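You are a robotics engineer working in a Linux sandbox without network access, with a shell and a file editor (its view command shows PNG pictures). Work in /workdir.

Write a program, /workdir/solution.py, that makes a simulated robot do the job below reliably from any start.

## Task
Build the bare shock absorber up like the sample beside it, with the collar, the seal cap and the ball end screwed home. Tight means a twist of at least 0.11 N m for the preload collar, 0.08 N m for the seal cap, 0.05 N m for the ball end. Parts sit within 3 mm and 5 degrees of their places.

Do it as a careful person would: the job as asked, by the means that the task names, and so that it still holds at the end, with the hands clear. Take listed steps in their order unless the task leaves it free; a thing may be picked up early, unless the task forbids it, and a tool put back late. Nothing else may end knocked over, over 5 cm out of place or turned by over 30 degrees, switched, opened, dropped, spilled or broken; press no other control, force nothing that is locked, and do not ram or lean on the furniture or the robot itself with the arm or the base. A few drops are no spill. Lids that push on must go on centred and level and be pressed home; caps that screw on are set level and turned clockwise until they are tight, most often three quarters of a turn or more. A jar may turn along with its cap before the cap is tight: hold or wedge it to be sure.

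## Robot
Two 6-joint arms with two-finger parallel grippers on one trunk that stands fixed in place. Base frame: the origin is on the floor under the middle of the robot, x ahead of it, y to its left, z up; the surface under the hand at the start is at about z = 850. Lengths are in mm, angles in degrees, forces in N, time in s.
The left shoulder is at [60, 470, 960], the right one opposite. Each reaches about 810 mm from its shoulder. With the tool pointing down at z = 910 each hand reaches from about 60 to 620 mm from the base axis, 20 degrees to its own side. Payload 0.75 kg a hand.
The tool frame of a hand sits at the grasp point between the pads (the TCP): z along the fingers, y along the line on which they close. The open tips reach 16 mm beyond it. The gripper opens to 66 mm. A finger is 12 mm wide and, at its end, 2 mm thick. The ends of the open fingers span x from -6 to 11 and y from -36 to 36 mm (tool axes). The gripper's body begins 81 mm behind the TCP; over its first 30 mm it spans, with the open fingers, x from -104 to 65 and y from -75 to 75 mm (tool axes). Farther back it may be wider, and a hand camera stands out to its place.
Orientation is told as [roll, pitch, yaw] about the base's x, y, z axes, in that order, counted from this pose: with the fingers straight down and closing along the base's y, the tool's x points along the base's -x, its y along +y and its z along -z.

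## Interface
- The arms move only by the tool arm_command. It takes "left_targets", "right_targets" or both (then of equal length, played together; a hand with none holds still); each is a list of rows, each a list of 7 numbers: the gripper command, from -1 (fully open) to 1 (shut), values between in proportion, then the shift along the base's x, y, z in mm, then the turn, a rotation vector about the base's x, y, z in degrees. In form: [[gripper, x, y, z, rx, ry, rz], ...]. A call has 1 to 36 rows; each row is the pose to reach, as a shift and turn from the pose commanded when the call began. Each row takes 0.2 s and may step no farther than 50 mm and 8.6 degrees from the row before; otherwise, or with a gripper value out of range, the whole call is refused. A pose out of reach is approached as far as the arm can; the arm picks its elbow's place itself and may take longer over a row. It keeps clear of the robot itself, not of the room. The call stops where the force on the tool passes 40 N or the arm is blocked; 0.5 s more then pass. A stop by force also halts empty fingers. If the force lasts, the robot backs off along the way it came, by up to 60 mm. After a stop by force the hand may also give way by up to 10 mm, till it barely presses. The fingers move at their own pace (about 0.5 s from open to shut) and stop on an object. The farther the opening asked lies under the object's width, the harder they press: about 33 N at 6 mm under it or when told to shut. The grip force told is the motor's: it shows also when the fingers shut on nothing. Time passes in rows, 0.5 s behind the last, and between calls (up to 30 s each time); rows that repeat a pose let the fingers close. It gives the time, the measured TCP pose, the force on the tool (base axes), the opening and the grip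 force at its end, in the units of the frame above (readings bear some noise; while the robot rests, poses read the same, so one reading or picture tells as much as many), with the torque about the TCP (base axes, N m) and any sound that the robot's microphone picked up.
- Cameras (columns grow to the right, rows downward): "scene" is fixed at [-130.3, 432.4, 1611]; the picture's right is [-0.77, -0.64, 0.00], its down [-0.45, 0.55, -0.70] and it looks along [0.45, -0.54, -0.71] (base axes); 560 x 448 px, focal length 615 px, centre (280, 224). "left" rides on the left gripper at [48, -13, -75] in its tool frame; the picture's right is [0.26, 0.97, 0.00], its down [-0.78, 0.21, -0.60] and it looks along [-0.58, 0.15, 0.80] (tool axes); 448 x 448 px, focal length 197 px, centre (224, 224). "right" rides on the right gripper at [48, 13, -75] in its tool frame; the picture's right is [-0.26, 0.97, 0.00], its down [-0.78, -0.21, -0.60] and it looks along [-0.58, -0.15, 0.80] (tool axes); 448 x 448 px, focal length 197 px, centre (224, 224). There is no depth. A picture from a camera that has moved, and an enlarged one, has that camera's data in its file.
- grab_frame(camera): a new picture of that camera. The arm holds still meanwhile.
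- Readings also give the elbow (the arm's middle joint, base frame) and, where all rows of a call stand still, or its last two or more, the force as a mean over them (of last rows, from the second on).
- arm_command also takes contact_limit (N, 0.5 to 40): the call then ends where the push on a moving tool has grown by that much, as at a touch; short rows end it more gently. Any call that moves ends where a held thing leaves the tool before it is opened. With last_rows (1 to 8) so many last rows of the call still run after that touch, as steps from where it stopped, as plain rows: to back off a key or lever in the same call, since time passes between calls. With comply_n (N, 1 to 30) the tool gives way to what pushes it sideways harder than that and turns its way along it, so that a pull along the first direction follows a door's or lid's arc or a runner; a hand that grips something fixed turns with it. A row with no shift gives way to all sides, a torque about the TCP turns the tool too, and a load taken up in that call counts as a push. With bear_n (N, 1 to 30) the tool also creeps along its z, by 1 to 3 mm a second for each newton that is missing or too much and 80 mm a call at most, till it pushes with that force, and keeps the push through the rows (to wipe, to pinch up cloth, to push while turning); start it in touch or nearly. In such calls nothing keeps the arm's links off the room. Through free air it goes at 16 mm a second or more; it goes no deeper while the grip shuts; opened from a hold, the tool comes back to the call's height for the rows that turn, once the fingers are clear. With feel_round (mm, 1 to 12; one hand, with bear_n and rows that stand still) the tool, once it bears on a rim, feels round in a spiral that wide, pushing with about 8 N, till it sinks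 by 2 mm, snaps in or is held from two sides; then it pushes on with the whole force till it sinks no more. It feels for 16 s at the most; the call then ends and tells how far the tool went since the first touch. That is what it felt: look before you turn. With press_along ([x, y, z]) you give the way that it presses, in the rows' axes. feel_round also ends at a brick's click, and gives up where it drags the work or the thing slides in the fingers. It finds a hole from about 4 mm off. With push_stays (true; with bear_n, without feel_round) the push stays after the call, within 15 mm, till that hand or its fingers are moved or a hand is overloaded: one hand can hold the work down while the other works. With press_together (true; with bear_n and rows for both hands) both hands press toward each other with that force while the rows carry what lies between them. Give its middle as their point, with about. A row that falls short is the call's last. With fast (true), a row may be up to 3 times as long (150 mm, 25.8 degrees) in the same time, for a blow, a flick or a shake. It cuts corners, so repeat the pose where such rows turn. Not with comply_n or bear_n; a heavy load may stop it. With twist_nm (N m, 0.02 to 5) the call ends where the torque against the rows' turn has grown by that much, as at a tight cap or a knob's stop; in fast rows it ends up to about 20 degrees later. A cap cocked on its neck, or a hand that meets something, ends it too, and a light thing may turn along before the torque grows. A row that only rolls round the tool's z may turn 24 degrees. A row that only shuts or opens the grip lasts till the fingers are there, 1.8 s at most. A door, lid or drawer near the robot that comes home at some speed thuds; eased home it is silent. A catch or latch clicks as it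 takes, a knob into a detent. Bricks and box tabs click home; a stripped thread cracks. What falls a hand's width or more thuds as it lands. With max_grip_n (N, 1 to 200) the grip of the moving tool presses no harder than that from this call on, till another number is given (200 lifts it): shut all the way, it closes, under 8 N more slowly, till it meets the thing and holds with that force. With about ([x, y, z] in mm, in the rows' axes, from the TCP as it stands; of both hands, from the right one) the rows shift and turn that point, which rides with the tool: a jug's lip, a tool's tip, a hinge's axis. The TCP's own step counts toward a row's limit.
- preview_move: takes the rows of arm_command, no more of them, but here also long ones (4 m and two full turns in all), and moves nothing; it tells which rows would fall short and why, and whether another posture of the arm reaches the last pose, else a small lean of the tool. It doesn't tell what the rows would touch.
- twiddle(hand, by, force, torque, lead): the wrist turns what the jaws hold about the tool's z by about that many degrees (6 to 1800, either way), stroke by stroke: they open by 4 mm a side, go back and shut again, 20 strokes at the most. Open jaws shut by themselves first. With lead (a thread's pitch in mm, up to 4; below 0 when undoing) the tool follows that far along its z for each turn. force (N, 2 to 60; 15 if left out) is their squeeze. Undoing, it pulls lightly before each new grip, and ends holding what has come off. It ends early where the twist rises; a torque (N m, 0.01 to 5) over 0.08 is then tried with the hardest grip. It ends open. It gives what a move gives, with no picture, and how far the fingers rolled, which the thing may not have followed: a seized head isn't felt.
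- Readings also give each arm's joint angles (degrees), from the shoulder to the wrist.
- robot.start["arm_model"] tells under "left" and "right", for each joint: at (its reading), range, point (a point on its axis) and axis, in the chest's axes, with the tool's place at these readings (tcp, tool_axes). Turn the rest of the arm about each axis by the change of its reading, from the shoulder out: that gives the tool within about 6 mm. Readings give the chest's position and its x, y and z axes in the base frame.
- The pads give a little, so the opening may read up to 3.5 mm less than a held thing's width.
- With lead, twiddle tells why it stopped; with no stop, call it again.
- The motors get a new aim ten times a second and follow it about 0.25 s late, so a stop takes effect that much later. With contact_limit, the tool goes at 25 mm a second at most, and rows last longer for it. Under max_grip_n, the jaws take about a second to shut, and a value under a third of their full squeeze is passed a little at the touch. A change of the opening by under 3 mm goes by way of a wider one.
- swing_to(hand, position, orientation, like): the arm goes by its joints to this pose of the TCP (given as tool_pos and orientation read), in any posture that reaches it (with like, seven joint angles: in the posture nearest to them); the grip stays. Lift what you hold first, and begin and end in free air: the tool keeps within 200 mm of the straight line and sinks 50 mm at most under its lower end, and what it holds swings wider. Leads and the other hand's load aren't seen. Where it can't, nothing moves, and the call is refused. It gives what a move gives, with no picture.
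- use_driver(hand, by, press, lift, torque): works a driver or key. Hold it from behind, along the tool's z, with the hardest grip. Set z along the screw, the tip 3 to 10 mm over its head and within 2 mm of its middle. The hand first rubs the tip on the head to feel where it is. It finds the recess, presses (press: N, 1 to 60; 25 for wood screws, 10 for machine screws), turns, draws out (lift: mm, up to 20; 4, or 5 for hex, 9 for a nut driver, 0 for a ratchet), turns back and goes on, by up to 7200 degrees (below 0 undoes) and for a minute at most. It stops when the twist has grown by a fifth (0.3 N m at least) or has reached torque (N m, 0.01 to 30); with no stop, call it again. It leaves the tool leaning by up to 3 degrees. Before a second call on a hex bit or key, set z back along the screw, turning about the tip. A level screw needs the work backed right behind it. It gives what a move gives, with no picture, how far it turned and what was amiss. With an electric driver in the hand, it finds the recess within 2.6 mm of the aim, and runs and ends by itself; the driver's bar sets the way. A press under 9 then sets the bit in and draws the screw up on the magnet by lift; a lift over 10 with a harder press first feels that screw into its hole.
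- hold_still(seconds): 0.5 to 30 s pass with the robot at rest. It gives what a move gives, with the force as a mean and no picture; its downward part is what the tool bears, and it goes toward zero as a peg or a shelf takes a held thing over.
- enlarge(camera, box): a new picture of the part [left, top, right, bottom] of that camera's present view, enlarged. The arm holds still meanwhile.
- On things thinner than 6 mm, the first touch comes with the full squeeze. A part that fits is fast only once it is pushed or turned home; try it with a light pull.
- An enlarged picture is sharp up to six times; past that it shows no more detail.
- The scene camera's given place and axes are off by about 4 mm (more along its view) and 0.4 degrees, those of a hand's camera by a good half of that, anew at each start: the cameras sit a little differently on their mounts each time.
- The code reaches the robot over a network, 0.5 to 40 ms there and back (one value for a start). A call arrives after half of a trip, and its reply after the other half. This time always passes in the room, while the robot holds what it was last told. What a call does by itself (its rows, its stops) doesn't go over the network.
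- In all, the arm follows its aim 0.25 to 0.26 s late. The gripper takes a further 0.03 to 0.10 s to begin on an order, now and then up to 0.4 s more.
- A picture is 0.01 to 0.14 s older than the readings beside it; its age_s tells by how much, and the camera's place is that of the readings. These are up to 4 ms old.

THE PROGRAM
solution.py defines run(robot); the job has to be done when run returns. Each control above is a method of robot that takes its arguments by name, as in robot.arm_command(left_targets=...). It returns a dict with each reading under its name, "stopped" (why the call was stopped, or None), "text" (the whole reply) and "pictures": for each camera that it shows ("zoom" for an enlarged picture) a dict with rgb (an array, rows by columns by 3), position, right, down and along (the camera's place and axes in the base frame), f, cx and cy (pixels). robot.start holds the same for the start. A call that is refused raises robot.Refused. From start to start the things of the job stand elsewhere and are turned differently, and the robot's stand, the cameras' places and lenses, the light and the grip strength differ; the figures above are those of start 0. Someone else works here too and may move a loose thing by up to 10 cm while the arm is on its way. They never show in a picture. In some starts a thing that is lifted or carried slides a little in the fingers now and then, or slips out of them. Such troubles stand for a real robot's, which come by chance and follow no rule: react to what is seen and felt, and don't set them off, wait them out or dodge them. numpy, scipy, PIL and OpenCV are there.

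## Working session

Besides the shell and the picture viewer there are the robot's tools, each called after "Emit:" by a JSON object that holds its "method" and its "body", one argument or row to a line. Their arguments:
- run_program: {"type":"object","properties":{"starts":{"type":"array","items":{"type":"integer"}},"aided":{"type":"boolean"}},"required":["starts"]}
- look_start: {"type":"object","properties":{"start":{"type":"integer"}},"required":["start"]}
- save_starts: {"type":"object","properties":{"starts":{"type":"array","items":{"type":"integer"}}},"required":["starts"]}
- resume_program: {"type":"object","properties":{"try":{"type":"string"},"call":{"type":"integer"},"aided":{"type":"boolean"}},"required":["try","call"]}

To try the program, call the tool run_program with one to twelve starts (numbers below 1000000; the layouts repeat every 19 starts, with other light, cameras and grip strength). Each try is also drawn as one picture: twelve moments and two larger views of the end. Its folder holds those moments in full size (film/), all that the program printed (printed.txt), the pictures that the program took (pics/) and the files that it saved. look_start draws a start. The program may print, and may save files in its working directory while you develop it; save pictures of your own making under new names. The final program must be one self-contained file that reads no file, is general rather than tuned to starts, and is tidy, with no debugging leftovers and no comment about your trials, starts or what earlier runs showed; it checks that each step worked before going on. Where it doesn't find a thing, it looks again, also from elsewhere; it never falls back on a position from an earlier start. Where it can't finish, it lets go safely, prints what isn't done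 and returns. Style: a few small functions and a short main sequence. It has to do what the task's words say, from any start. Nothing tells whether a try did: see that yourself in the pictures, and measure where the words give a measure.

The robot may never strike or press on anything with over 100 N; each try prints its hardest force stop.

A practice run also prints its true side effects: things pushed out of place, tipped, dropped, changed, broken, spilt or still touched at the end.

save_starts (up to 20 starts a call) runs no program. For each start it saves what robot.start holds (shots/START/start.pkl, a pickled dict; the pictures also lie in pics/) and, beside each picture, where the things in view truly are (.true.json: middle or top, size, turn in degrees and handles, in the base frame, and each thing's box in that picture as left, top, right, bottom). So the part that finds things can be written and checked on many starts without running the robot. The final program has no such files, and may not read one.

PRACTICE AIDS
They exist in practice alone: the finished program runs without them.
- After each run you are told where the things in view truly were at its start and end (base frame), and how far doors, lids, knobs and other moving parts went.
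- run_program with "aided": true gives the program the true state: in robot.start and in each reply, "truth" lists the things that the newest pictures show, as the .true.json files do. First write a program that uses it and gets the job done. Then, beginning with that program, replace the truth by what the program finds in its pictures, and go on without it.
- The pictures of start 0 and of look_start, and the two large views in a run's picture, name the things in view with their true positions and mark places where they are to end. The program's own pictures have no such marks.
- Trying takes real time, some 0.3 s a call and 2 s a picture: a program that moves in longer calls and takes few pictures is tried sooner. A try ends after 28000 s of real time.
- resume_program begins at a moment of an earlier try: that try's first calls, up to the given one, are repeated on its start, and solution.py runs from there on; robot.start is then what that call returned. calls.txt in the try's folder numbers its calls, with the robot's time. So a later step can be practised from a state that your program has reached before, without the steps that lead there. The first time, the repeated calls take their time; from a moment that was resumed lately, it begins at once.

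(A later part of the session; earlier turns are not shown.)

```bash
cd /workdir; cat src/c_vision.py src/e_plan.py src/f_bench.py
```

```text
# ---------------------------------------------------------------- finding shapes in pictures
# T is the pose of a shape in the camera's frame; a doubt is a twist in the shape's frame.

def camera_pose(pic):
    return pose(pic["position"], turn(turn_vector(np.c_[pic["right"], pic["down"], pic["along"]])))


def project(pic, X):
    return X[..., :2] / np.maximum(X[..., 2:], 1.0) * pic["f"] + [pic["cx"], pic["cy"]]


def pixels(pic, X):
    """Rows and columns of these points in a map that has a border of one pixel round the picture."""
    uv = np.clip(project(pic, X) + 1, 0, np.array(pic["rgb"].shape[1::-1]) + 1).astype(int)
    return uv[..., 1], uv[..., 0]


def enlarged(robot, camera, X, margin):
    """A new picture that just shows the points X (camera frame)."""
    whole = robot.start["pictures"][camera]
    uv, full = project(whole, X), np.array(whole["rgb"].shape[1::-1])
    low, high = np.clip(uv.min(0) - margin, 0, full), np.clip(uv.max(0) + margin, 0, full)
    size = int(np.clip((high - low).max(), 75, full.min()))
    left, top = (int(a) for a in np.clip((low + high - size) / 2, 0, full - size))
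    if size > 420:
        return robot.grab_frame(camera=camera)["pictures"][camera]
    return robot.enlarge(camera=camera, box=[left, top, left + size, top + size])["pictures"]["zoom"]


def smooth(pic):
    if "smooth" not in pic:
        pic["smooth"] = cv2.GaussianBlur(pic["rgb"].astype(np.float32), (0, 0), 0.8)
    return pic["smooth"]


def colour_map(pic, colour):
    if colour not in pic:
        r, g, b = np.log(smooth(pic) + 12).transpose(2, 0, 1)
        red, blue, light = r - g, b - g, r - np.percentile(r, 75)
        masks = {"purple": (red > 0.15) & (blue > 0.1), "red": (red > 0.55) & (abs(blue + 0.1) < 0.3),
                 "green": (red < -0.05) & (blue < 0.1), "blue": (red < 0.1) & (blue > 0.05) & (light < -0.3),
                 "grey": (abs(red) < 0.33) & (abs(blue + 0.1) < 0.27) & (light > -0.9),
                 "black": (light < -0.6) & (blue < 0.15)}
        pic[colour] = np.pad(masks[colour], 1)
    return pic[colour]


def colour_share(pic, thing, T, shifts=np.zeros(3)):
    """The share of the thing's spots that have its colour, for each of these shifts (camera frame)."""
    return colour_map(pic, thing.colour)[pixels(pic, apply(T, thing.spots) + shifts[..., None, :])].mean(-1)


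def in_picture(pic, T, edges):
    """The edge points that show in the picture, their pixels, and the edges' normals there."""
    X = apply(T, edges[:, :3])
    uv = project(pic, X)
    along = unit(project(pic, apply(T, edges[:, :3] + 0.1 * edges[:, 3:])) - uv)
    shown = ((uv > 3) & (uv < np.array(pic["rgb"].shape[1::-1]) - 3)).all(1)
    if "hides" in pic:
        shown &= ~pic["hides"](X)
    return edges[shown, :3], uv[shown], along[shown][:, ::-1] * [-1, 1]


def edge_cost(pic, X, normals, near):
    """From 0 to 1, how far the points X (camera frame) lie from edges that have these normals."""
    if "distances" not in pic:
        gx, gy = cv2.Sobel(smooth(pic), -1, 1, 0), cv2.Sobel(smooth(pic), -1, 0, 1)
        edge = cv2.Canny(gx.astype(np.int16), gy.astype(np.int16), 30, 60, L2gradient=True) > 0
        angle = 0.5 * np.arctan2(2 * (gx * gy).sum(2), (gx * gx - gy * gy).sum(2))
        masks = [~edge | (abs(np.sin(angle - k * np.pi / 12)) > 0.3) for k in range(12)]
        maps = [cv2.distanceTransform(np.uint8(mask), cv2.DIST_L2, 3) for mask in masks]
        pic["distances"] = np.pad(maps, ((0, 0), (1, 1), (1, 1)), constant_values=99)
    bins = np.round(np.arctan2(normals[..., 1], normals[..., 0]) / np.pi * 12).astype(int) % 12
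    return np.minimum(pic["distances"][(bins, *pixels(pic, X))] / near, 1).mean(-1)


def likely_poses(pic, camera, thing, rests, places, near):
    """The places at which the thing, lying in one of these ways, fits best: as (cost, pose), best first."""
    view, found = inv(camera), []
    for rest in rests:
        left = places[colour_share(pic, thing, view @ rest, places @ view[:3, :3].T) > 0.35]
        while len(left):   # a patch at a time, as the shape changes with the direction of view
            close = norm(left - left[0], axis=1) < 50
            patch, left = left[close], left[~close]
            T = view @ pose(patch.mean(0)) @ rest
            edges = thing.shape(inv(T)[:3, 3])
            X, _, normals = (a[::max(1, len(a) // 60)] for a in in_picture(pic, T, edges))
            if len(X) > min(50, 0.5 * len(edges)):
                shifts = (patch - patch.mean(0)) @ view[:3, :3].T
                costs = edge_cost(pic, apply(T, X) + shifts[:, None], normals, near)
                costs += 0.3 * (1 - np.minimum(colour_share(pic, thing, T, shifts) / 0.7, 1))
                found.append((costs.min(), pose(patch[costs.argmin()]) @ rest))
    return sorted(found, key=lambda item: item[0])


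def search_pose(pic, shape, T, doubt):
    """Coarse search round T by evolving a crowd of guesses. Gives the cost and the pose."""
    X, _, normals = (a[::max(1, len(a) // 130)] for a in in_picture(pic, T, shape(inv(T)[:3, 3])))
    if len(X) < 10:
        return 1.0, T
    middle, rng = T @ pose(X.mean(0)), np.random.default_rng(0)
    guesses = rng.normal(size=(8000, 6)) * doubt
    for heat in 0.82 ** np.arange(14):
        moved = apply(middle, (X - X.mean(0)) @ turn(guesses[:, 3:]).transpose(0, 2, 1) + guesses[:, None, :3])
        near = max(2.0, 0.3 * max(doubt[:3]) * heat * pic["f"] / middle[2, 3])
        cost = edge_cost(pic, moved, normals, near) + 0.003 * ((guesses / doubt) ** 2).sum(1)
        best = np.argsort(cost)[:60]
        a, b, c = guesses[rng.choice(best, (3, 1000))]
        noise = rng.normal(size=a.shape) * doubt * heat * [0.1, 0.1, 0.15, 0.2, 0.2, 0.2]
        guesses = np.vstack([guesses[best], a + 0.4 * (b - c) + noise])
    return cost.min(), middle @ twist(guesses[0]) @ pose(-X.mean(0))


def nearest_edges(pic, uv, normals, reach):
    """Offset along each normal to the best edge nearby, and that edge's strength."""
    s = np.arange(-reach - 1, reach + 1.01, 0.5)
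    P, aside = uv[:, None] + s[:, None] * normals[:, None] - 0.5, normals[:, None, ::-1] * [-1, 1]
    profile = np.mean([cv2.remap(smooth(pic), (P + k * aside).astype(np.float32), None, cv2.INTER_CUBIC,
                                 borderMode=cv2.BORDER_REPLICATE) for k in (-1.5, 0, 1.5)], axis=0)
    slope = norm(profile[:, 2:] - profile[:, :-2], axis=2)
    a, b, c, s = slope[:, :-2], slope[:, 1:-1], slope[:, 2:], s[2:-2]
    score = np.sqrt(b) * (b >= a) * (b >= c) * np.exp(-(s / reach) ** 2)
    k = np.arange(len(uv)), score.argmax(1)
    return s[k[1]] + 0.25 * (a - c)[k] / np.minimum((a - 2 * b + c)[k], -1e-6), b[k] * (score[k] > 0)


def fit_edges(pic, shape, T, expected, doubt):
    """Refines T. Gives the share of the edges that were found, the pose and its information matrix."""
    prior = np.diag(1 / np.square(doubt))
    for reach in (1.5, 1, 0.7, 0.5, 0.4, 0.35, 0.35):
        edges = shape(inv(T)[:3, 3])
        X, uv, normals = in_picture(pic, T, edges)
        if len(X) < 10:
            return 0.0, T, prior
        C = apply(T, X)
        reach = max(1.8, reach * pic["f"] / np.median(C[:, 2]))
        offsets, strength = nearest_edges(pic, uv, normals, reach)
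        slopes = (np.c_[normals, -(normals * C[:, :2]).sum(1) / C[:, 2]] * pic["f"] / C[:, 2:]) @ T[:3, :3]
        A, r = (a[strength > 3] / (0.3 * reach) for a in (np.c_[slopes, np.radians(np.cross(X, slopes))], offsets))
        x, pull = np.zeros(6), prior @ untwist(inv(T) @ expected)
        for _ in range(6):
            weighted = A.T * 0.3 / (1 + (r - A @ x) ** 2) ** 2
            x = np.linalg.solve(weighted @ A + prior, weighted @ r + pull)
        T = T @ twist(x)
    return (abs(r - A @ x) < 1.1).sum() / max(len(X), 0.7 * len(edges)), T, weighted @ A


def locate(pic, shape, guesses, doubt):
    """The best fit near any of the guesses, as fit_edges gives it."""
    doubt = np.array(doubt, float)
    coarse = sorted(((*search_pose(pic, shape, T, doubt), T) for T in guesses), key=lambda item: item[0])
    return max((fit_edges(pic, shape, T, guess, doubt) for _, T, guess in coarse[:3]), key=lambda fit: fit[0])


# ---------------------------------------------------------------- planning grasps

TABLE = 850.0
CARRY_HEIGHT = 172.0   # over the table: clear of the sample
HAND_BOXES = np.array([[-35, 0, -112, 35, 76, -77], [30, 0, -105, 68, 28, -60], [-115, 0, -160, -30, 28, -90],
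                       [-35, 0, -220, 35, 35, -110]], float)
FINGER_BOXES = np.array([[-6, 0, 8, 12, 8, TIPS], [-11, 0, -7, 17, 15, 8], [-17, 0, -27, 23, 25, -7],
                         [-26, 0, -77, 26, 30, -27]], float)


def hand_boxes(opening):
    """One half of the hand, as low and high corners in the tool's frame."""
    return np.vstack([HAND_BOXES, FINGER_BOXES + np.array([0, 1, 0] * 2) * opening / 2])


def corners(boxes):
    return np.array([[b[i], s * b[4], b[k]] for b in boxes for i in (0, 3) for s in (-1, 1) for k in (2, 5)])


def clearance(T, opening, balls):
    """How far the hand stays from obstacles that are given as rows of [centre, radius]."""
    X, boxes = apply(inv(T), balls[:, :3])[:, None], hand_boxes(opening)
    X[..., 1] = abs(X[..., 1])
    outside = np.maximum(boxes[:, :3] - X, X - boxes[:, 3:])
    return (norm(np.maximum(outside, 0), axis=2) + np.minimum(outside.max(2), 0) - balls[:, 3:]).min()


def column_balls(P, profile):
    r, z = np.transpose(profile)
    heights = np.linspace(min(r[0], z[-1]) / 2, z[-1] - min(r[-1], z[-1]) / 2, int(z[-1] / 6) + 1)
    return np.c_[apply(P, heights[:, None] * UP), np.interp(heights, z, r)]


def stand_balls(S):
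    rim = [line([s * 27, -45, 2], [s * 27, 140, 2], 24) for s in (-1, 1)]
    rim += [line([-30, y, 2], [30, y, 2], 8) for y in (-42, 137)]
    rim += [line([s * 15, y - 22, 19], [s * 15, y + 22, 19], 6) for s in (-1, 1) for y in (0, SAMPLE_Y)]
    X = apply(S, np.vstack(rim)[:, :3])
    return np.vstack([np.c_[X, np.full(len(X), 3.0)], column_balls(S @ pose([0, SAMPLE_Y, 0]), SAMPLE)])


def grip_for(part, lean):
    """The part's pose in the tool's frame when the hand leans by so much about the closing line."""
    R = turn([0, -lean, 0]) @ DOWNWARD
    pad = np.array([min(abs(lean) / 6, 3.0), 0, TIPS - 3])
    T = pose(part.hold * UP - R @ pad, R)
    lowest = apply(T, [[-1.6, 0, TIPS], [8.2, 0, TIPS]])[:, 2].min()
    return inv(raised(T, max(0, 2.0 - lowest)))


def holding(P, yaw, grip):
    """The tool's pose when a part that is held with this grip is at P, turned about its axis by yaw."""
    return P @ pose(R=turn(yaw * UP)) @ inv(grip)


def within_reach(arm, T, pivot=(0, 0, TIPS)):
    """T, leaning outwards about the pivot (tool frame) as little as the arm needs."""
    point = apply(T, pivot)
    axis = unit(np.cross(point - arm.shoulder, UP))
    for lean in range(0, 50, 2):
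        leaning = about(point, turn(lean * axis)) @ T
        if arm.slack(leaning) > 0:
            break
    return leaning


def aloft(arm, T):
    """T raised until the fingers and what they hold are over everything."""
    lowest = min(apply(T, [0, 0, TIPS])[2], (T @ arm.grip)[2, 3] if arm.held else np.inf)
    return within_reach(arm, raised(T, max(0, TABLE + CARRY_HEIGHT - lowest)))


def bearing(arm, point):
    return np.degrees(np.arctan2(*(point - arm.shoulder)[1::-1]))


def lookout(arm, target, height, swing=0):
    """A pose in which the fingers point at the target from this far."""
    T = pose(target + (height + TIPS) * UP, turn((bearing(arm, target) / 2 + swing) * UP) @ DOWNWARD)
    return within_reach(arm, T, (0, 0, height + TIPS))


def strain(arm, T, opening, room, least=4.0):
    """How awkward the pose is in the room, which is (obstacles, far end of the free bench)."""
    balls, far = room
    twisted = np.degrees(np.arccos(unit(T[:2, 0]) @ unit(arm.shoulder[:2] - apply(T, arm.wrist)[:2])))
    if arm.slack(T) < 2 or twisted > 162:
        return np.inf
    X = apply(T, corners(hand_boxes(opening)))
    gap = min(clearance(T, opening, balls), X[:8 * len(HAND_BOXES), 2].min() - TABLE)
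    if gap < least:
        return np.inf
    return max(0, 20 - gap) ** 2 / 40 + max(0, X[:, 0].max() - far) ** 2 / 150 + (twisted / 120) ** 2


def best_yaw(arm, places, grip, opening, room):
    """The cost and yaw of the easiest way to hold a part at each of these places."""
    options = [(sum(strain(arm, holding(P, yaw, grip), opening, room) for P in places) / len(places), yaw)
               for yaw in range(-180, 180, 10)]
    for cost, yaw in sorted(options):
        if cost < np.inf and all(arm.angles_for(holding(P, yaw, grip), spare=3) is not None for P in places):
            return cost, yaw
    return np.inf, 0


# ---------------------------------------------------------------- the bench

class Bench:
    """What is known of the bench: where the stand and the loose parts are, and what is mounted."""

    def __init__(self, robot):
        self.robot = robot
        self.arms = [Arm(robot, "left"), Arm(robot, "right")]
        self.stand, self.model, self.loose = None, Stand(), {}
        self.far = 0.0   # the bench is known to be free up to this x

    def nearest_arm(self, point):
        return min(self.arms, key=lambda arm: norm(arm.shoulder - point) + 60 * (not arm.sightings))

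    def room(self, part, mounting=False):
        """The obstacles to the hand while it takes this part from the table, or mounts it."""
        balls = [stand_balls(self.stand)] + [column_balls(P, p.profile) for p, P in self.loose.items() if p is not part]
        if mounting:   # the shaft goes between the fingers, up to the palm
            balls.append(column_balls(self.stand, BARE)[-8:] - [0, 0, 0, 9])
        else:
            balls.append(column_balls(self.stand, BARE))
            balls += [column_balls(raised(self.stand, p.seat), p.profile) for p in self.model.mounted]
        return np.vstack(balls), self.far

    def travel(self, arm, T):
        """Brings the hand over T by way of the carrying height, with the other arm out of the way."""
        for other in self.arms:
            if other is not arm and not other.parked:
                self.park(other)
        arm.parked = False
        arm.move(aloft(arm, arm.tool()), aloft(arm, T))

    def park(self, arm):
        arm.move(aloft(arm, arm.tool()), pose(arm.shoulder + [220, 0, 200], DOWNWARD))
        arm.parked = True
```

```bash
cd /workdir; cat src/g_see.py src/h_job.py
```

```text
# ---------------------------------------------------------------- finding the stand and the parts

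STAND_BOX = [[-32, -47, 0], [32, -47, 0], [-32, 142, 0], [32, 142, 0], [0, 0, 140], [0, SAMPLE_Y, 150]]


def grid(centre, half_x, half_y, step):
    return centre + np.mgrid[-half_x:half_x:step, -half_y:half_y:step, 0:1].reshape(3, -1).T


def spun(angles):
    return [pose(R=turn(angle * UP)) for angle in angles]


def level(T, z):
    return pose([T[0, 3], T[1, 3], z], uprighting(T[:3, 2]) @ T[:3, :3])


def cameras_on_table(bench):
    """Names one camera after the other that may show the stand, and takes it there."""
    for arm in bench.arms:
        bench.park(arm)
    yield "scene"
    for share in (0.2, 0.6):
        for arm in bench.arms:
            bench.travel(arm, lookout(arm, np.array([340, share * arm.shoulder[1], TABLE]), 280))
            yield arm.side


def find_stand(bench):
    places = grid(np.array([400, 0, TABLE]), 250, 500, 2.5)
    for name in cameras_on_table(bench):
        pic = bench.robot.grab_frame(camera=name)["pictures"][name]
        camera = camera_pose(pic)
        for _, S in likely_poses(pic, camera, bench.model, spun(range(0, 360, 5)), places, 3.0)[:4]:
            close_up = enlarged(bench.robot, name, apply(inv(camera) @ S, STAND_BOX), 12)
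            share, T, _ = locate(close_up, bench.model.shape, [inv(camera) @ S], (5, 5, 2, 0.7, 0.7, 3))
            if share > 0.5:
                bench.stand = level(camera @ T, TABLE)
                return
    raise Trouble("no camera shows the stand")


def sight_stand(bench, arm):
    """Looks at the stand, and corrects the arm's calibration by it."""
    top, pic = pose(SHAFT_TOP * UP), arm.look(apply(bench.stand, STAND_BOX), 12, past_load=True)
    guess = inv(arm.camera()) @ bench.stand @ top
    for doubt in (4, 10, 18, 28)[0 if arm.sightings else 2:]:
        share, T, information = locate(pic, placed(bench.model.shape, inv(top)), [guess], [doubt] * 3 + [doubt / 5] * 3)
        if share > 0.5:
            return arm.calibrate(bench.stand @ top, T, information)
    raise Trouble(f"the {arm.side} camera does not show the stand")


def prepare(bench, arm):
    """Calibrates an arm before its first use."""
    for y, height, swing in ((50, 250, 0), (0, CARRY_HEIGHT, -50), (60, CARRY_HEIGHT, 60))[len(arm.sightings):]:
        bench.travel(arm, lookout(arm, apply(bench.stand, [-15, y, 0]), height, swing))
        if not arm.sightings:
            arm.find_fingers()
        sight_stand(bench, arm)


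def see_part(arm, part, P, doubt, shape=None, spins=(0,)):
    """The share of its edges, and the pose near P, in which a close look shows the part; else 0 and None."""
    outline = np.vstack([circle(part.radius + 2 * doubt[0], z, 8) for z in (-doubt[2], part.height + doubt[2])])
    pic, camera = arm.look(apply(P, outline[:, :3])), arm.camera()
    share, T, _ = locate(pic, shape or part.shape, [inv(camera) @ P @ spin for spin in spun(spins)], doubt)
    return (share, camera @ T) if share > part.sure and colour_share(pic, part, T) > 0.4 else (0, None)


def see_loose(arm, part, P, doubt):
    share, P = see_part(arm, part, P, (doubt, doubt, 0.4, 0.2, 0.2, part.spin_doubt), spins=part.spins[::2] if part is SPRING else (0,))
    return level(P, TABLE) if share else None


def see_held(arm):
    """Measures how the part sits between the fingers."""
    part, P = arm.held, arm.tool() @ arm.grip
    fits = [see_part(arm, part, P, (*doubt, part.spin_doubt / 4), placed(part.shape, arm.spin))
            for doubt in ((1.5, 0.7, 1.5, 1.5, 2), (4, 1, 4, 2, 10))]
    share, P = fits[int(fits[1][0] > fits[0][0] + 0.1)]
    if not share:
        raise Trouble(f"the {part.name} does not show between the fingers")
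    grip = inv(arm.tool()) @ P
    spin = pose(R=turn(untwist(inv(arm.grip) @ grip)[5] * UP))
    arm.grip, arm.spin = grip @ inv(spin), spin @ arm.spin


def scan(bench, arm, centre, parts):
    """Looks for these parts on the table round the centre. Notes, and gives, those that it finds."""
    pic, places = arm.look(centre + circle(120, 0, 8)[:, :3]), grid(centre, 170, 170, 1.0)
    x, y, _ = apply(inv(bench.stand), places).T
    places, found = places[(abs(x) > 32) | (abs(y - SAMPLE_Y / 2) > 95)], []
    for part in parts:
        for cost, P in likely_poses(pic, arm.camera(), part, spun(part.spins), places, 2.5)[:2]:
            if cost < 0.6 and (P := see_loose(arm, part, P, 2)) is not None:
                bench.loose[part], bench.far = P, max(bench.far, P[0, 3] + 25)
                found.append(part)
                break
    return found


def search(bench, parts):
    """Looks over the table, from one place after the other, until these parts are found."""
    tiles = [(10, y, 0) for y in (-60, 150, -260, 330)]
    tiles += [(x, y, swing) for x, swing in ((-70, 40), (100, -40)) for y in (40, -140, 220, -320, 400)]
    for x, y, swing in tiles:
        missing, centre = [part for part in parts if part not in bench.loose], apply(bench.stand, [x, y, 0])
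        if not missing:
            return
        arm = bench.nearest_arm(centre)
        prepare(bench, arm)
        bench.travel(arm, lookout(arm, centre, 255, swing))
        scan(bench, arm, centre, missing)


def gap_to_seat(bench, part):
    """How far over its seat the part sits on the shock, or None if it is not on it."""
    arm = bench.nearest_arm(bench.stand[:3, 3])
    prepare(bench, arm)
    bench.travel(arm, lookout(arm, apply(bench.stand, [-60, 0, 0]), CARRY_HEIGHT))
    arm.set_opening(FULL_WIDTH)
    sight_stand(bench, arm)
    P = raised(bench.stand, part.seat + (1.5 if part.tight else 0))

    def shape(eye):
        return unhidden(part.shape(eye), eye, lambda X: bench.model.solid(X + (P[2, 3] - TABLE) * UP))
    share, seen = see_part(arm, part, P, (0.2, 0.2, 2, 0.5, 0.5, part.spin_doubt), shape, part.spins)
    return seen[2, 3] - TABLE - part.seat if share else None


# ---------------------------------------------------------------- taking parts and putting them on

LEANS = (0, 8, -8, 16, -16, 24, -24, 32, -32)
THREAD = 3.0         # how far a screwed part goes down its thread
LOWEST_GRIP = 37.4   # with a part lower than this, the palm of the upright hand would meet the shaft


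def gate_for(part):
    """The height at which the part has to be well aimed on its way down."""
    return {COLLAR: BODY_TOP + 2.5, SPACER: BODY_TOP + 2.5, SPRING: BUMP.seat + 2.5}.get(part, SHAFT_TOP + 2.5)


def mounting_yaw(bench, arm, part, grip):
    places = [raised(bench.stand, z) for z in (gate_for(part) + 2, max(part.seat, LOWEST_GRIP))]
    return best_yaw(arm, places, grip, 2 * part.radius + 9, bench.room(part, mounting=True))


def choose_grasp(bench, part):
    """The arm, yaw and grip to take the part with, and whether to mount it from that grasp."""
    options, room, P = [], bench.room(part), pose(bench.loose[part][:3, 3])
    for arm in bench.arms:
        for lean in LEANS:
            grip = grip_for(part, lean)
            cost, yaw = best_yaw(arm, [P], grip, 2 * part.radius + 16, room)
            if cost < np.inf:
                cost += (lean / 8) ** 2 + 3 * (not arm.sightings)
                options += [(cost + mounting_yaw(bench, arm, part, grip)[0], arm, yaw, grip, True),
                            (cost + 14, arm, yaw, grip, False)]
    if not options:
        raise Trouble(f"no hand gets at the {part.name}")
    return min(options, key=lambda option: option[0])[1:]


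def approach(bench, part):
    """Brings a hand over the part, and follows if the part has been moved. Gives the grasp."""
    for _ in range(4):
        before = {p: P[:3, 3] for p, P in bench.loose.items()}
        arm, yaw, grip, direct = choose_grasp(bench, part)
        prepare(bench, arm)
        bench.travel(arm, lookout(arm, before[part] - [25, 0, 0], 200))
        arm.set_opening(FULL_WIDTH)
        if part not in scan(bench, arm, before[part], list(before)):
            break
        if all(norm(bench.loose[p][:3, 3] - place) < 12 for p, place in before.items()):
            return arm, yaw, grip, direct
    del bench.loose[part]
    raise Trouble(f"the {part.name} is no longer where it was")


def take(bench, part):
    arm, yaw, grip, direct = approach(bench, part)
    P, arm.opening = bench.loose[part], 2 * part.radius + 16
    T = holding(pose(P[:3, 3]), yaw, grip)
    bench.travel(arm, T)
    arm.move(within_reach(arm, raised(T, part.height - part.hold + 25)))
    P = see_loose(arm, part, P, 3)
    if P is None:
        raise Trouble(f"the {part.name} does not show under the hand")
    T = holding(pose(P[:3, 3]), yaw, grip)
    arm.move(raised(T, 6), pace=12)
    arm.settle(T, 0.8, 0.7)
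    width = arm.set_opening(0, max_grip_n=200)
    if not 2 * part.radius - 5 < width < 2 * part.radius + 2:
        arm.set_opening(2 * part.radius + 16)
        raise Trouble(f"the fingers missed the {part.name}")
    aligned = pose(P[:3, 3], turn(yaw * UP))
    arm.held, arm.grip, arm.spin = part, inv(arm.tool()) @ aligned, inv(aligned) @ P
    arm.grip[1, 3] = 0
    del bench.loose[part]
    if not direct:
        put_down(bench, arm, part)


def put_down(bench, arm, part):
    """Sets the held part on a free spot near the stand, from where it is easily taken."""
    options, room = [], bench.room(part)
    builder = min(bench.arms, key=lambda a: norm(a.shoulder - bench.stand[:3, 3]))
    for place in apply(bench.stand, grid(np.array([0, 70, 0]), 90, 240, 45)):
        if (norm(room[0][:, :2] - place[:2], axis=1) - room[0][:, 3]).min() > part.radius + 30:
            cost, yaw = best_yaw(arm, [pose(place)], arm.grip, 2 * part.radius + 12, room)
            again = best_yaw(builder, [pose(place)], grip_for(part, 0), 2 * part.radius + 16, room)[0]
            options.append((cost + 2 * min(again, 20) + norm(place - arm.tool()[:3, 3]) / 100, yaw, place))
    _, yaw, place = min(options, key=lambda option: option[0])
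    T = holding(pose(place), yaw, arm.grip)
    bench.travel(arm, T)
    arm.move(raised(T, 8))
    arm.settle(raised(T, 3), 2, 1.5)
    arm.move(raised(T, -0.5), pace=2, touching=True)
    arm.set_opening(2 * part.radius + 12)
    arm.held, bench.loose[part] = None, pose(place, turn(yaw * UP)) @ arm.spin


def put_on(bench, arm, part):
    """Lowers the held part over the shaft and lets go of it in its place."""
    cost, yaw = mounting_yaw(bench, arm, part, arm.grip)
    if cost == np.inf:
        return put_down(bench, arm, part)

    def at(z):
        return within_reach(arm, holding(raised(bench.stand, z), yaw, arm.grip), arm.grip[:3, 3])

    def height():
        return (arm.tool() @ arm.grip)[2, 3] - TABLE
    gate, low = gate_for(part), max(part.seat + 0.5 + (THREAD if part.tight else 0), LOWEST_GRIP + 12)
    bench.travel(arm, at(SHAFT_TOP))
    sight_stand(bench, arm)
    see_held(arm)
    arm.move(*[at(z) for z in sorted({SHAFT_TOP + 7.5, gate + 5}, reverse=True)], pace=12)
    see_held(arm)
    arm.settle(at(gate), lever=arm.grip[:3, 3])
    arm.move(at(max(gate - 16, low - 4)), pace=2, touching=True)
    if height() > gate - 6:
        raise Trouble(f"the {part.name} does not go on")
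    if height() > low + 6:
        arm.move(at(low + 4), pace=6, touching=True)
    arm.move(at(low - 2), pace=2, touching=True)
    arm.set_opening(2 * part.radius + 9)
    arm.held = None


def feel_for_load(arm):
    """Notices when the fingers have lost their part."""
    if arm.held and arm.set_opening(0) < 2 * arm.held.radius - 6:
        arm.held = None


def mount(bench, part):
    """Does whatever comes next for this part, until it is seen on the shock."""
    for _ in range(20):
        holder = next((arm for arm in bench.arms if arm.held), None)
        try:
            if holder:
                put_on(bench, holder, part)
            elif part in bench.loose:
                take(bench, part)
            elif gap_to_seat(bench, part) is not None:
                return
            else:
                search(bench, [part])
                if part not in bench.loose:
                    break
        except Trouble as trouble:
            print(f"Trying again: {trouble}.")
            for arm in bench.arms:
                feel_for_load(arm)
    raise Trouble(f"the {part.name} could not be put on")


# ---------------------------------------------------------------- screwing

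def stroke_plan(bench, part):
    """The arm that turns the part with the least lean, that lean, and the yaws from and to which it can."""
    P, room = raised(bench.stand, part.seat + THREAD), bench.room(part, mounting=True)
    for lean in range(0, 30, 3):
        for arm in sorted(bench.arms, key=lambda arm: arm.parked):
            grip, runs = grip_for(part, lean), [[]]
            for yaw in bearing(arm, P[:3, 3]) + np.arange(155, -160, -5):
                if strain(arm, holding(P, yaw, grip), 2 * part.radius + 9, room, 2.0) < np.inf:
                    runs[-1].append(yaw)
                else:
                    runs.append([])
            longest = max(runs, key=len)
            if len(longest) > 16:
                return arm, lean, longest[0], longest[-1]
    raise Trouble(f"no hand can turn the {part.name}")


def screw(bench, part):
    """Turns the part clockwise, stroke by stroke, until two fresh grips in a row have felt it tight."""
    arm, lean, first, last = stroke_plan(bench, part)
    grip, wide, z = grip_for(part, lean), 2 * part.radius + 9, part.seat + THREAD
    twists, turned, proofs = [], 0, 0

    def at(yaw):
        return holding(raised(bench.stand, max(z, LOWEST_GRIP)), yaw, grip)

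    def turn_hand(a, b):
        if lean == 0:
            return arm.roll(b - a)
        arm.play([arm.angles_for(at(yaw)) for yaw in np.linspace(a, b, int(abs(b - a) / 7) + 2)[1:]], touching=True)
    prepare(bench, arm)
    arm.opening = wide
    bench.travel(arm, at(first))
    sight_stand(bench, arm)
    arm.move(within_reach(arm, raised(at(first), part.height + 4)), pace=15)
    arm.settle(within_reach(arm, raised(at(first), part.height + 2)), 1.5, 2)
    while proofs < 2:
        if turned > 2200:
            raise Trouble(f"the {part.name} does not get tight")
        arm.settle(at(first), 0.8, 0.7)
        width, yaw = arm.set_opening(0, max_grip_n=22), first
        if lean == 0:
            arm.press(1.5)
        while yaw > last + 5:
            step = min(6 if proofs else 22, yaw - last)
            turn_hand(yaw, yaw - step)
            yaw, turned = yaw - step, turned + step
            twists.append(arm.twist())
            stroke_log(arm, part, turned, twists)
            if len(twists) > 5 and twists[-1] - np.median(twists) > part.tight + 0.035:
                proofs += 1
                break
            if first - yaw > 40:
                proofs = 0
            if abs(arm.read("width") - width) > 1.5:
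                break
        arm.set_opening(wide)
        z = part.seat + max(0, THREAD - turned / 360)
        if proofs < 2:
            turn_hand(yaw, first)


def run(robot):
    bench, done = Bench(robot), []
    try:
        find_stand(bench)
        search(bench, PARTS)
        for part in PARTS:
            mount(bench, part)
            if part.tight:
                screw(bench, part)
                gap = gap_to_seat(bench, part)
            bench.model.mounted.append(part)
    except Trouble as trouble:
        print(f"Stopped: {trouble}.")
    for arm in bench.arms:
        bench.park(arm)
```

```bash
cd /workdir; cat src/z_dev.py src/exp3.py; cat runs/017_start96/log.txt | head -40
```

```text
# ======== development hooks
import pickle, time, functools, traceback
np.set_printoptions(precision=2, suppress=True, linewidth=250)
class D: robot=None; bench=None; n=0; clock=0; truth={}; tag=''; fit=None; t0=time.time(); save=True; arm=None
def say(*a):
    with open('log.txt','a') as f: print(f'{D.clock:6.1f}',*a,file=f)
def draw(pic, T, shape):
    im = pic['rgb'].copy()
    for u, v in in_picture(pic, T, shape(inv(T)[:3, 3]))[1]: im[int(v):int(v)+2, int(u)] = (0,255,0)
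    return im
class Spy:
    def __init__(s,robot): s.r=robot; s.start=robot.start; s.calls=0; s.note(robot.start)
    def note(s,r):
        D.clock=r.get('clock',D.clock)
        for t in r.get('truth',[]): D.truth[t['name']]=dict(t,at=D.clock)
    def __getattr__(s,name):
        def call(**k):
            r=getattr(s.r,name)(**k); s.note(r); s.calls+=1
            extra=[l for l in r['text'].split('\n') if l.strip() and not l.startswith(('left_','right_','clock','chest','left joints','right joints'))]
            if r.get('stopped') or (extra and name=='arm_command'): say('   call',s.calls,name,'stopped:',r.get('stopped'),extra)
            return r
        return call
def tr(part):
    t=D.truth.get(part.name)
    return f"true {t['centre']} yaw {t['yaw']} tilt {t['tilt']} age {D.clock-t['at']:.0f}" if t else ''
def state(arm):
    O=D.bench.stand[:3,3] if D.bench.stand is not None else 0
    return f"{arm.side[0]} tips {(arm.tool()@[0,0,TIPS,1])[:3]-O} tilt {180-tilt_of(arm.tool()):.1f} F {arm.read('force').round()} w {arm.read('width')} g {arm.read('grip_force')}"+(f" part {(arm.tool()@arm.grip)[:3,3]-O}" if arm.held else '')
def wrap(name,before=None,after=None,owner=None):
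    f=getattr(owner,name) if owner else globals()[name]
    @functools.wraps(f)
    def g(*a,**k):
        if before: before(*a,**k)
        try: r=f(*a,**k)
        except Trouble as e: say('TROUBLE in',name,':',e); raise
        if after: after(r,*a,**k)
        return r
    setattr(owner,name,g) if owner else globals().__setitem__(name,g)
def after_locate(r,pic,shape,guesses,doubt):
    share,T,H=r; D.fit=(pic,T,share); D.n+=1
    say(f' [{D.n}] {D.tag} share {share:.2f} off',untwist(inv(guesses[0])@T),'doubt',np.array(doubt))
    cv2.imwrite(f't{D.n:03d}.jpg',draw(pic,T,shape)[:,:,::-1],[cv2.IMWRITE_JPEG_QUALITY,85])
    if D.save:
        arm=D.arm; more=dict(side=arm.side,lens=arm.lens(),tool=arm.tool(),width=float(arm.read('width')),grip=arm.grip,spin=arm.spin,held=arm.held and arm.held.name) if arm else {}
        pickle.dump(dict(tag=D.tag,T=T,share=share,guesses=guesses,doubt=doubt,stand=D.bench.stand,mounted=[p.name for p in D.bench.model.mounted],truth=dict(D.truth),pic={k:pic[k] for k in('rgb','position','right','down','along','f','cx','cy')},**more),open(f't{D.n:03d}.pkl','wb'))
wrap('locate',after=after_locate)
def tag(t): D.tag=t
wrap('look',before=lambda arm,*a,**k:setattr(D,'arm',arm),owner=Arm)
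wrap('find_fingers',before=lambda arm:tag('fingers'),owner=Arm)
wrap('find_stand',before=lambda b:tag('scene'),after=lambda r,b:say('STAND',untwist(b.stand)))
wrap('sight_stand',before=lambda b,arm:tag('stand'))
wrap('calibrate',after=lambda r,arm,*a:len(arm.sightings)==3 and say('cal',arm.side,arm.calibration),owner=Arm)
wrap('see_loose',before=lambda arm,part,P,doubt:tag(('far ' if doubt<2.5 else 'table ')+part.name))
wrap('see_held',before=lambda arm:tag('held '+arm.held.name),after=lambda r,arm:say('    grip',arm.grip[:3,3],arm.grip[:3,2]*57.3,state(arm)))
wrap('see_part',after=lambda r,arm,part,*a,**k:say('    colour %.2f'%colour_share(D.fit[0],part,D.fit[1]),'ok' if r[0] else 'NO',(arm.camera()@D.fit[1])[:3,3],'spin %.0f'%untwist(arm.camera()@D.fit[1])[5],tr(part)))
wrap('gap_to_seat',before=lambda b,part:say('INSPECT',part.name),after=lambda r,b,part:say('GAP',part.name,r and round(r,1),tr(part)))
_sp=see_part
def see_part(arm,part,P,doubt,shape=None,*a,**k):
    if shape and not arm.held: tag('mounted '+part.name)
    return _sp(arm,part,P,doubt,shape,*a,**k)
def after_likely(r,pic,camera,thing,*a):
    if r: say('   likely',getattr(thing,'name','stand'),[(round(float(c),2),P[:2,3].round().tolist()) for c,P in r[:2]])
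wrap('likely_poses',after=after_likely)
wrap('scan',before=lambda b,arm,c,parts:say('SCAN',arm.side,c.round()))
wrap('choose_grasp',after=lambda r,b,part:say('GRASP',part.name,r[0].side,'yaw',r[1],'lean %.0f'%np.degrees(np.arcsin(r[2][0,2])),'direct',r[3]))
wrap('take',before=lambda b,part:say('TAKE',part.name,'call',b.robot.calls))
wrap('put_on',before=lambda b,arm,part:say('PUT ON',part.name,'call',b.robot.calls))
wrap('put_down',before=lambda b,arm,part:say('PUT DOWN',part.name))
wrap('screw',before=lambda b,part:say('SCREW',part.name,'call',b.robot.calls))
wrap('stroke_plan',after=lambda r,b,part:say('STROKES',r[0].side,np.array(r[1:])))
wrap('set_opening',after=lambda r,arm,o,**k:say('  open %.0f'%o,state(arm)),owner=Arm)
wrap('move',after=lambda r,arm,*g,**k:k.get('touching') and say('  touch to %.1f'%((g[-1]@arm.grip)[2,3]-TABLE),state(arm)),owner=Arm)
wrap('settle',after=lambda r,arm,goal,*a,**k:say('  settled',apply(goal,k.get('lever',(0,0,TIPS)))-apply(arm.tool(),k.get('lever',(0,0,TIPS)))),owner=Arm)
PLAYS=[]
def before_play(arm,path,touching=False): D.before=arm.angles(); D.cmd=arm.command; D.sag=arm.sag
def after_play(r,arm,path,touching=False):
    PLAYS.append(dict(side=arm.side,before=D.before,cmd0=D.cmd,sag0=D.sag,want=path[-1],prev=path[-2] if len(path)>1 else D.before,n=len(path),cmd=arm.command,q=arm.angles(),touching=touching,settle=D.settle,clock=D.clock,J=arm.forward(arm.angles())[1],held=bool(arm.held)))
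D.settle=0; D.count=0
wrap('play',before=before_play,after=after_play,owner=Arm)
def before_settle(*a,**k): D.count+=1; D.settle=D.count
wrap('settle',before=before_settle,after=lambda *a,**k:setattr(D,'settle',0),owner=Arm)
def stroke_log(arm,part,turned,twists):
    t=D.truth.get(part.name,{})
    say(f'   turned {turned:.0f} tw {twists[-1]:.2f} med {np.median(twists):.2f} lag6 {abs((arm.command-arm.angles())[5]):.1f}',state(arm),t.get('yaw'),t.get('centre'),t.get('tilt'))
_Bench=Bench
class Bench(_Bench):
    def __init__(s,robot): super().__init__(robot); D.bench=s
_run=run
def run(robot):
    try: _run(Spy(robot))
    except Exception: say(traceback.format_exc()); print(traceback.format_exc()[-600:])
    pickle.dump(PLAYS,open('plays.pkl','wb'))
    say('END',[p.name for p in D.bench.model.mounted],'real %.0f'%(time.time()-D.t0))
def _run(robot):
    D.save=False
    bench=Bench(robot); find_stand(bench); arm=bench.nearest_arm(bench.stand[:3,3]); prepare(bench,arm); rng=np.random.default_rng(0)
    for k in range(16):
        grip=grip_for(CAP,(0,-16,8,-8)[k%4]); z=(150,60)[k//2%2]
        P=raised(bench.stand@pose([-70*(z<100),0,0]),z); cost,yaw=best_yaw(arm,[P],grip,30,bench.room(CAP))
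        if cost==np.inf: continue
        at=lambda dz:within_reach(arm,holding(raised(P,dz),yaw,grip),grip[:3,3])
        arm.opening=30
        bench.travel(arm,lookout(arm,apply(bench.stand,[0,rng.uniform(-100,200),0]),180)); bench.travel(arm,at(0)); arm.move(at(5),pace=12); arm.settle(at(0),lever=grip[:3,3])
   6.3    likely stand [(0.32, [330.0, 130.0]), (0.55, [328.0, 130.0])]
   6.3  [1] scene share 0.75 off [-0.54 -0.15  0.71  0.06 -0.23 -0.19] doubt [5.  5.  2.  0.7 0.7 3. ]
   6.3 STAND [329.46 129.85 850.    -0.     0.    -0.19]
  16.1  [2] fingers share 0.91 off [ 1.19  0.09 -1.28  0.01 -0.   -0.01] doubt [2.5  2.5  2.5  0.05 0.05 0.05]
  16.1  [3] stand share 0.95 off [-10.42  -5.32  -0.6   -2.17   1.48   0.28] doubt [18.  18.  18.   3.6  3.6  3.6]
  19.9  [4] stand share 0.92 off [ 0.14 -1.73  0.58 -0.09 -0.21 -0.05] doubt [4.  4.  4.  0.8 0.8 0.8]
  25.2  [5] stand share 0.93 off [ 0.31  0.1   0.   -0.08 -0.11  0.07] doubt [4.  4.  4.  0.8 0.8 0.8]
  25.2 cal left [ 0.63  0.    0.14 -2.63  0.45 -0.21  5.06 -3.8   2.48  0.08 -0.07 -0.07 -0.03  0.06  0.  ]
  39.5   settled [0.   0.18 0.6 ]
  57.1   settled [ 0.03 -0.46 -0.01]
  77.8   settled [-0.38 -0.16 -0.63]
  92.6   settled [-0.1  -0.08 -0.71]
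 111.6   settled [-0.23  0.39  0.56]
 130.9   settled [ 0.06  0.14 -0.34]
 152.8   settled [-0.07  1.94 -0.8 ]
 175.3   settled [-0.82 -0.2  -0.06]
 195.5   settled [0.41 0.09 0.41]
 212.9   settled [-0.07  0.16 -0.49]
 230.7   settled [ 0.    0.33 -0.25]
 250.1   settled [-0.11 -0.03  0.3 ]
 266.3   settled [0.01 0.3  0.48]
 283.2   settled [-0.11 -0.36 -0.66]
 298.6   settled [0.21 0.12 0.56]
 314.4   settled [-0.41 -0.3   0.37]
 314.4 END [] real 344
```

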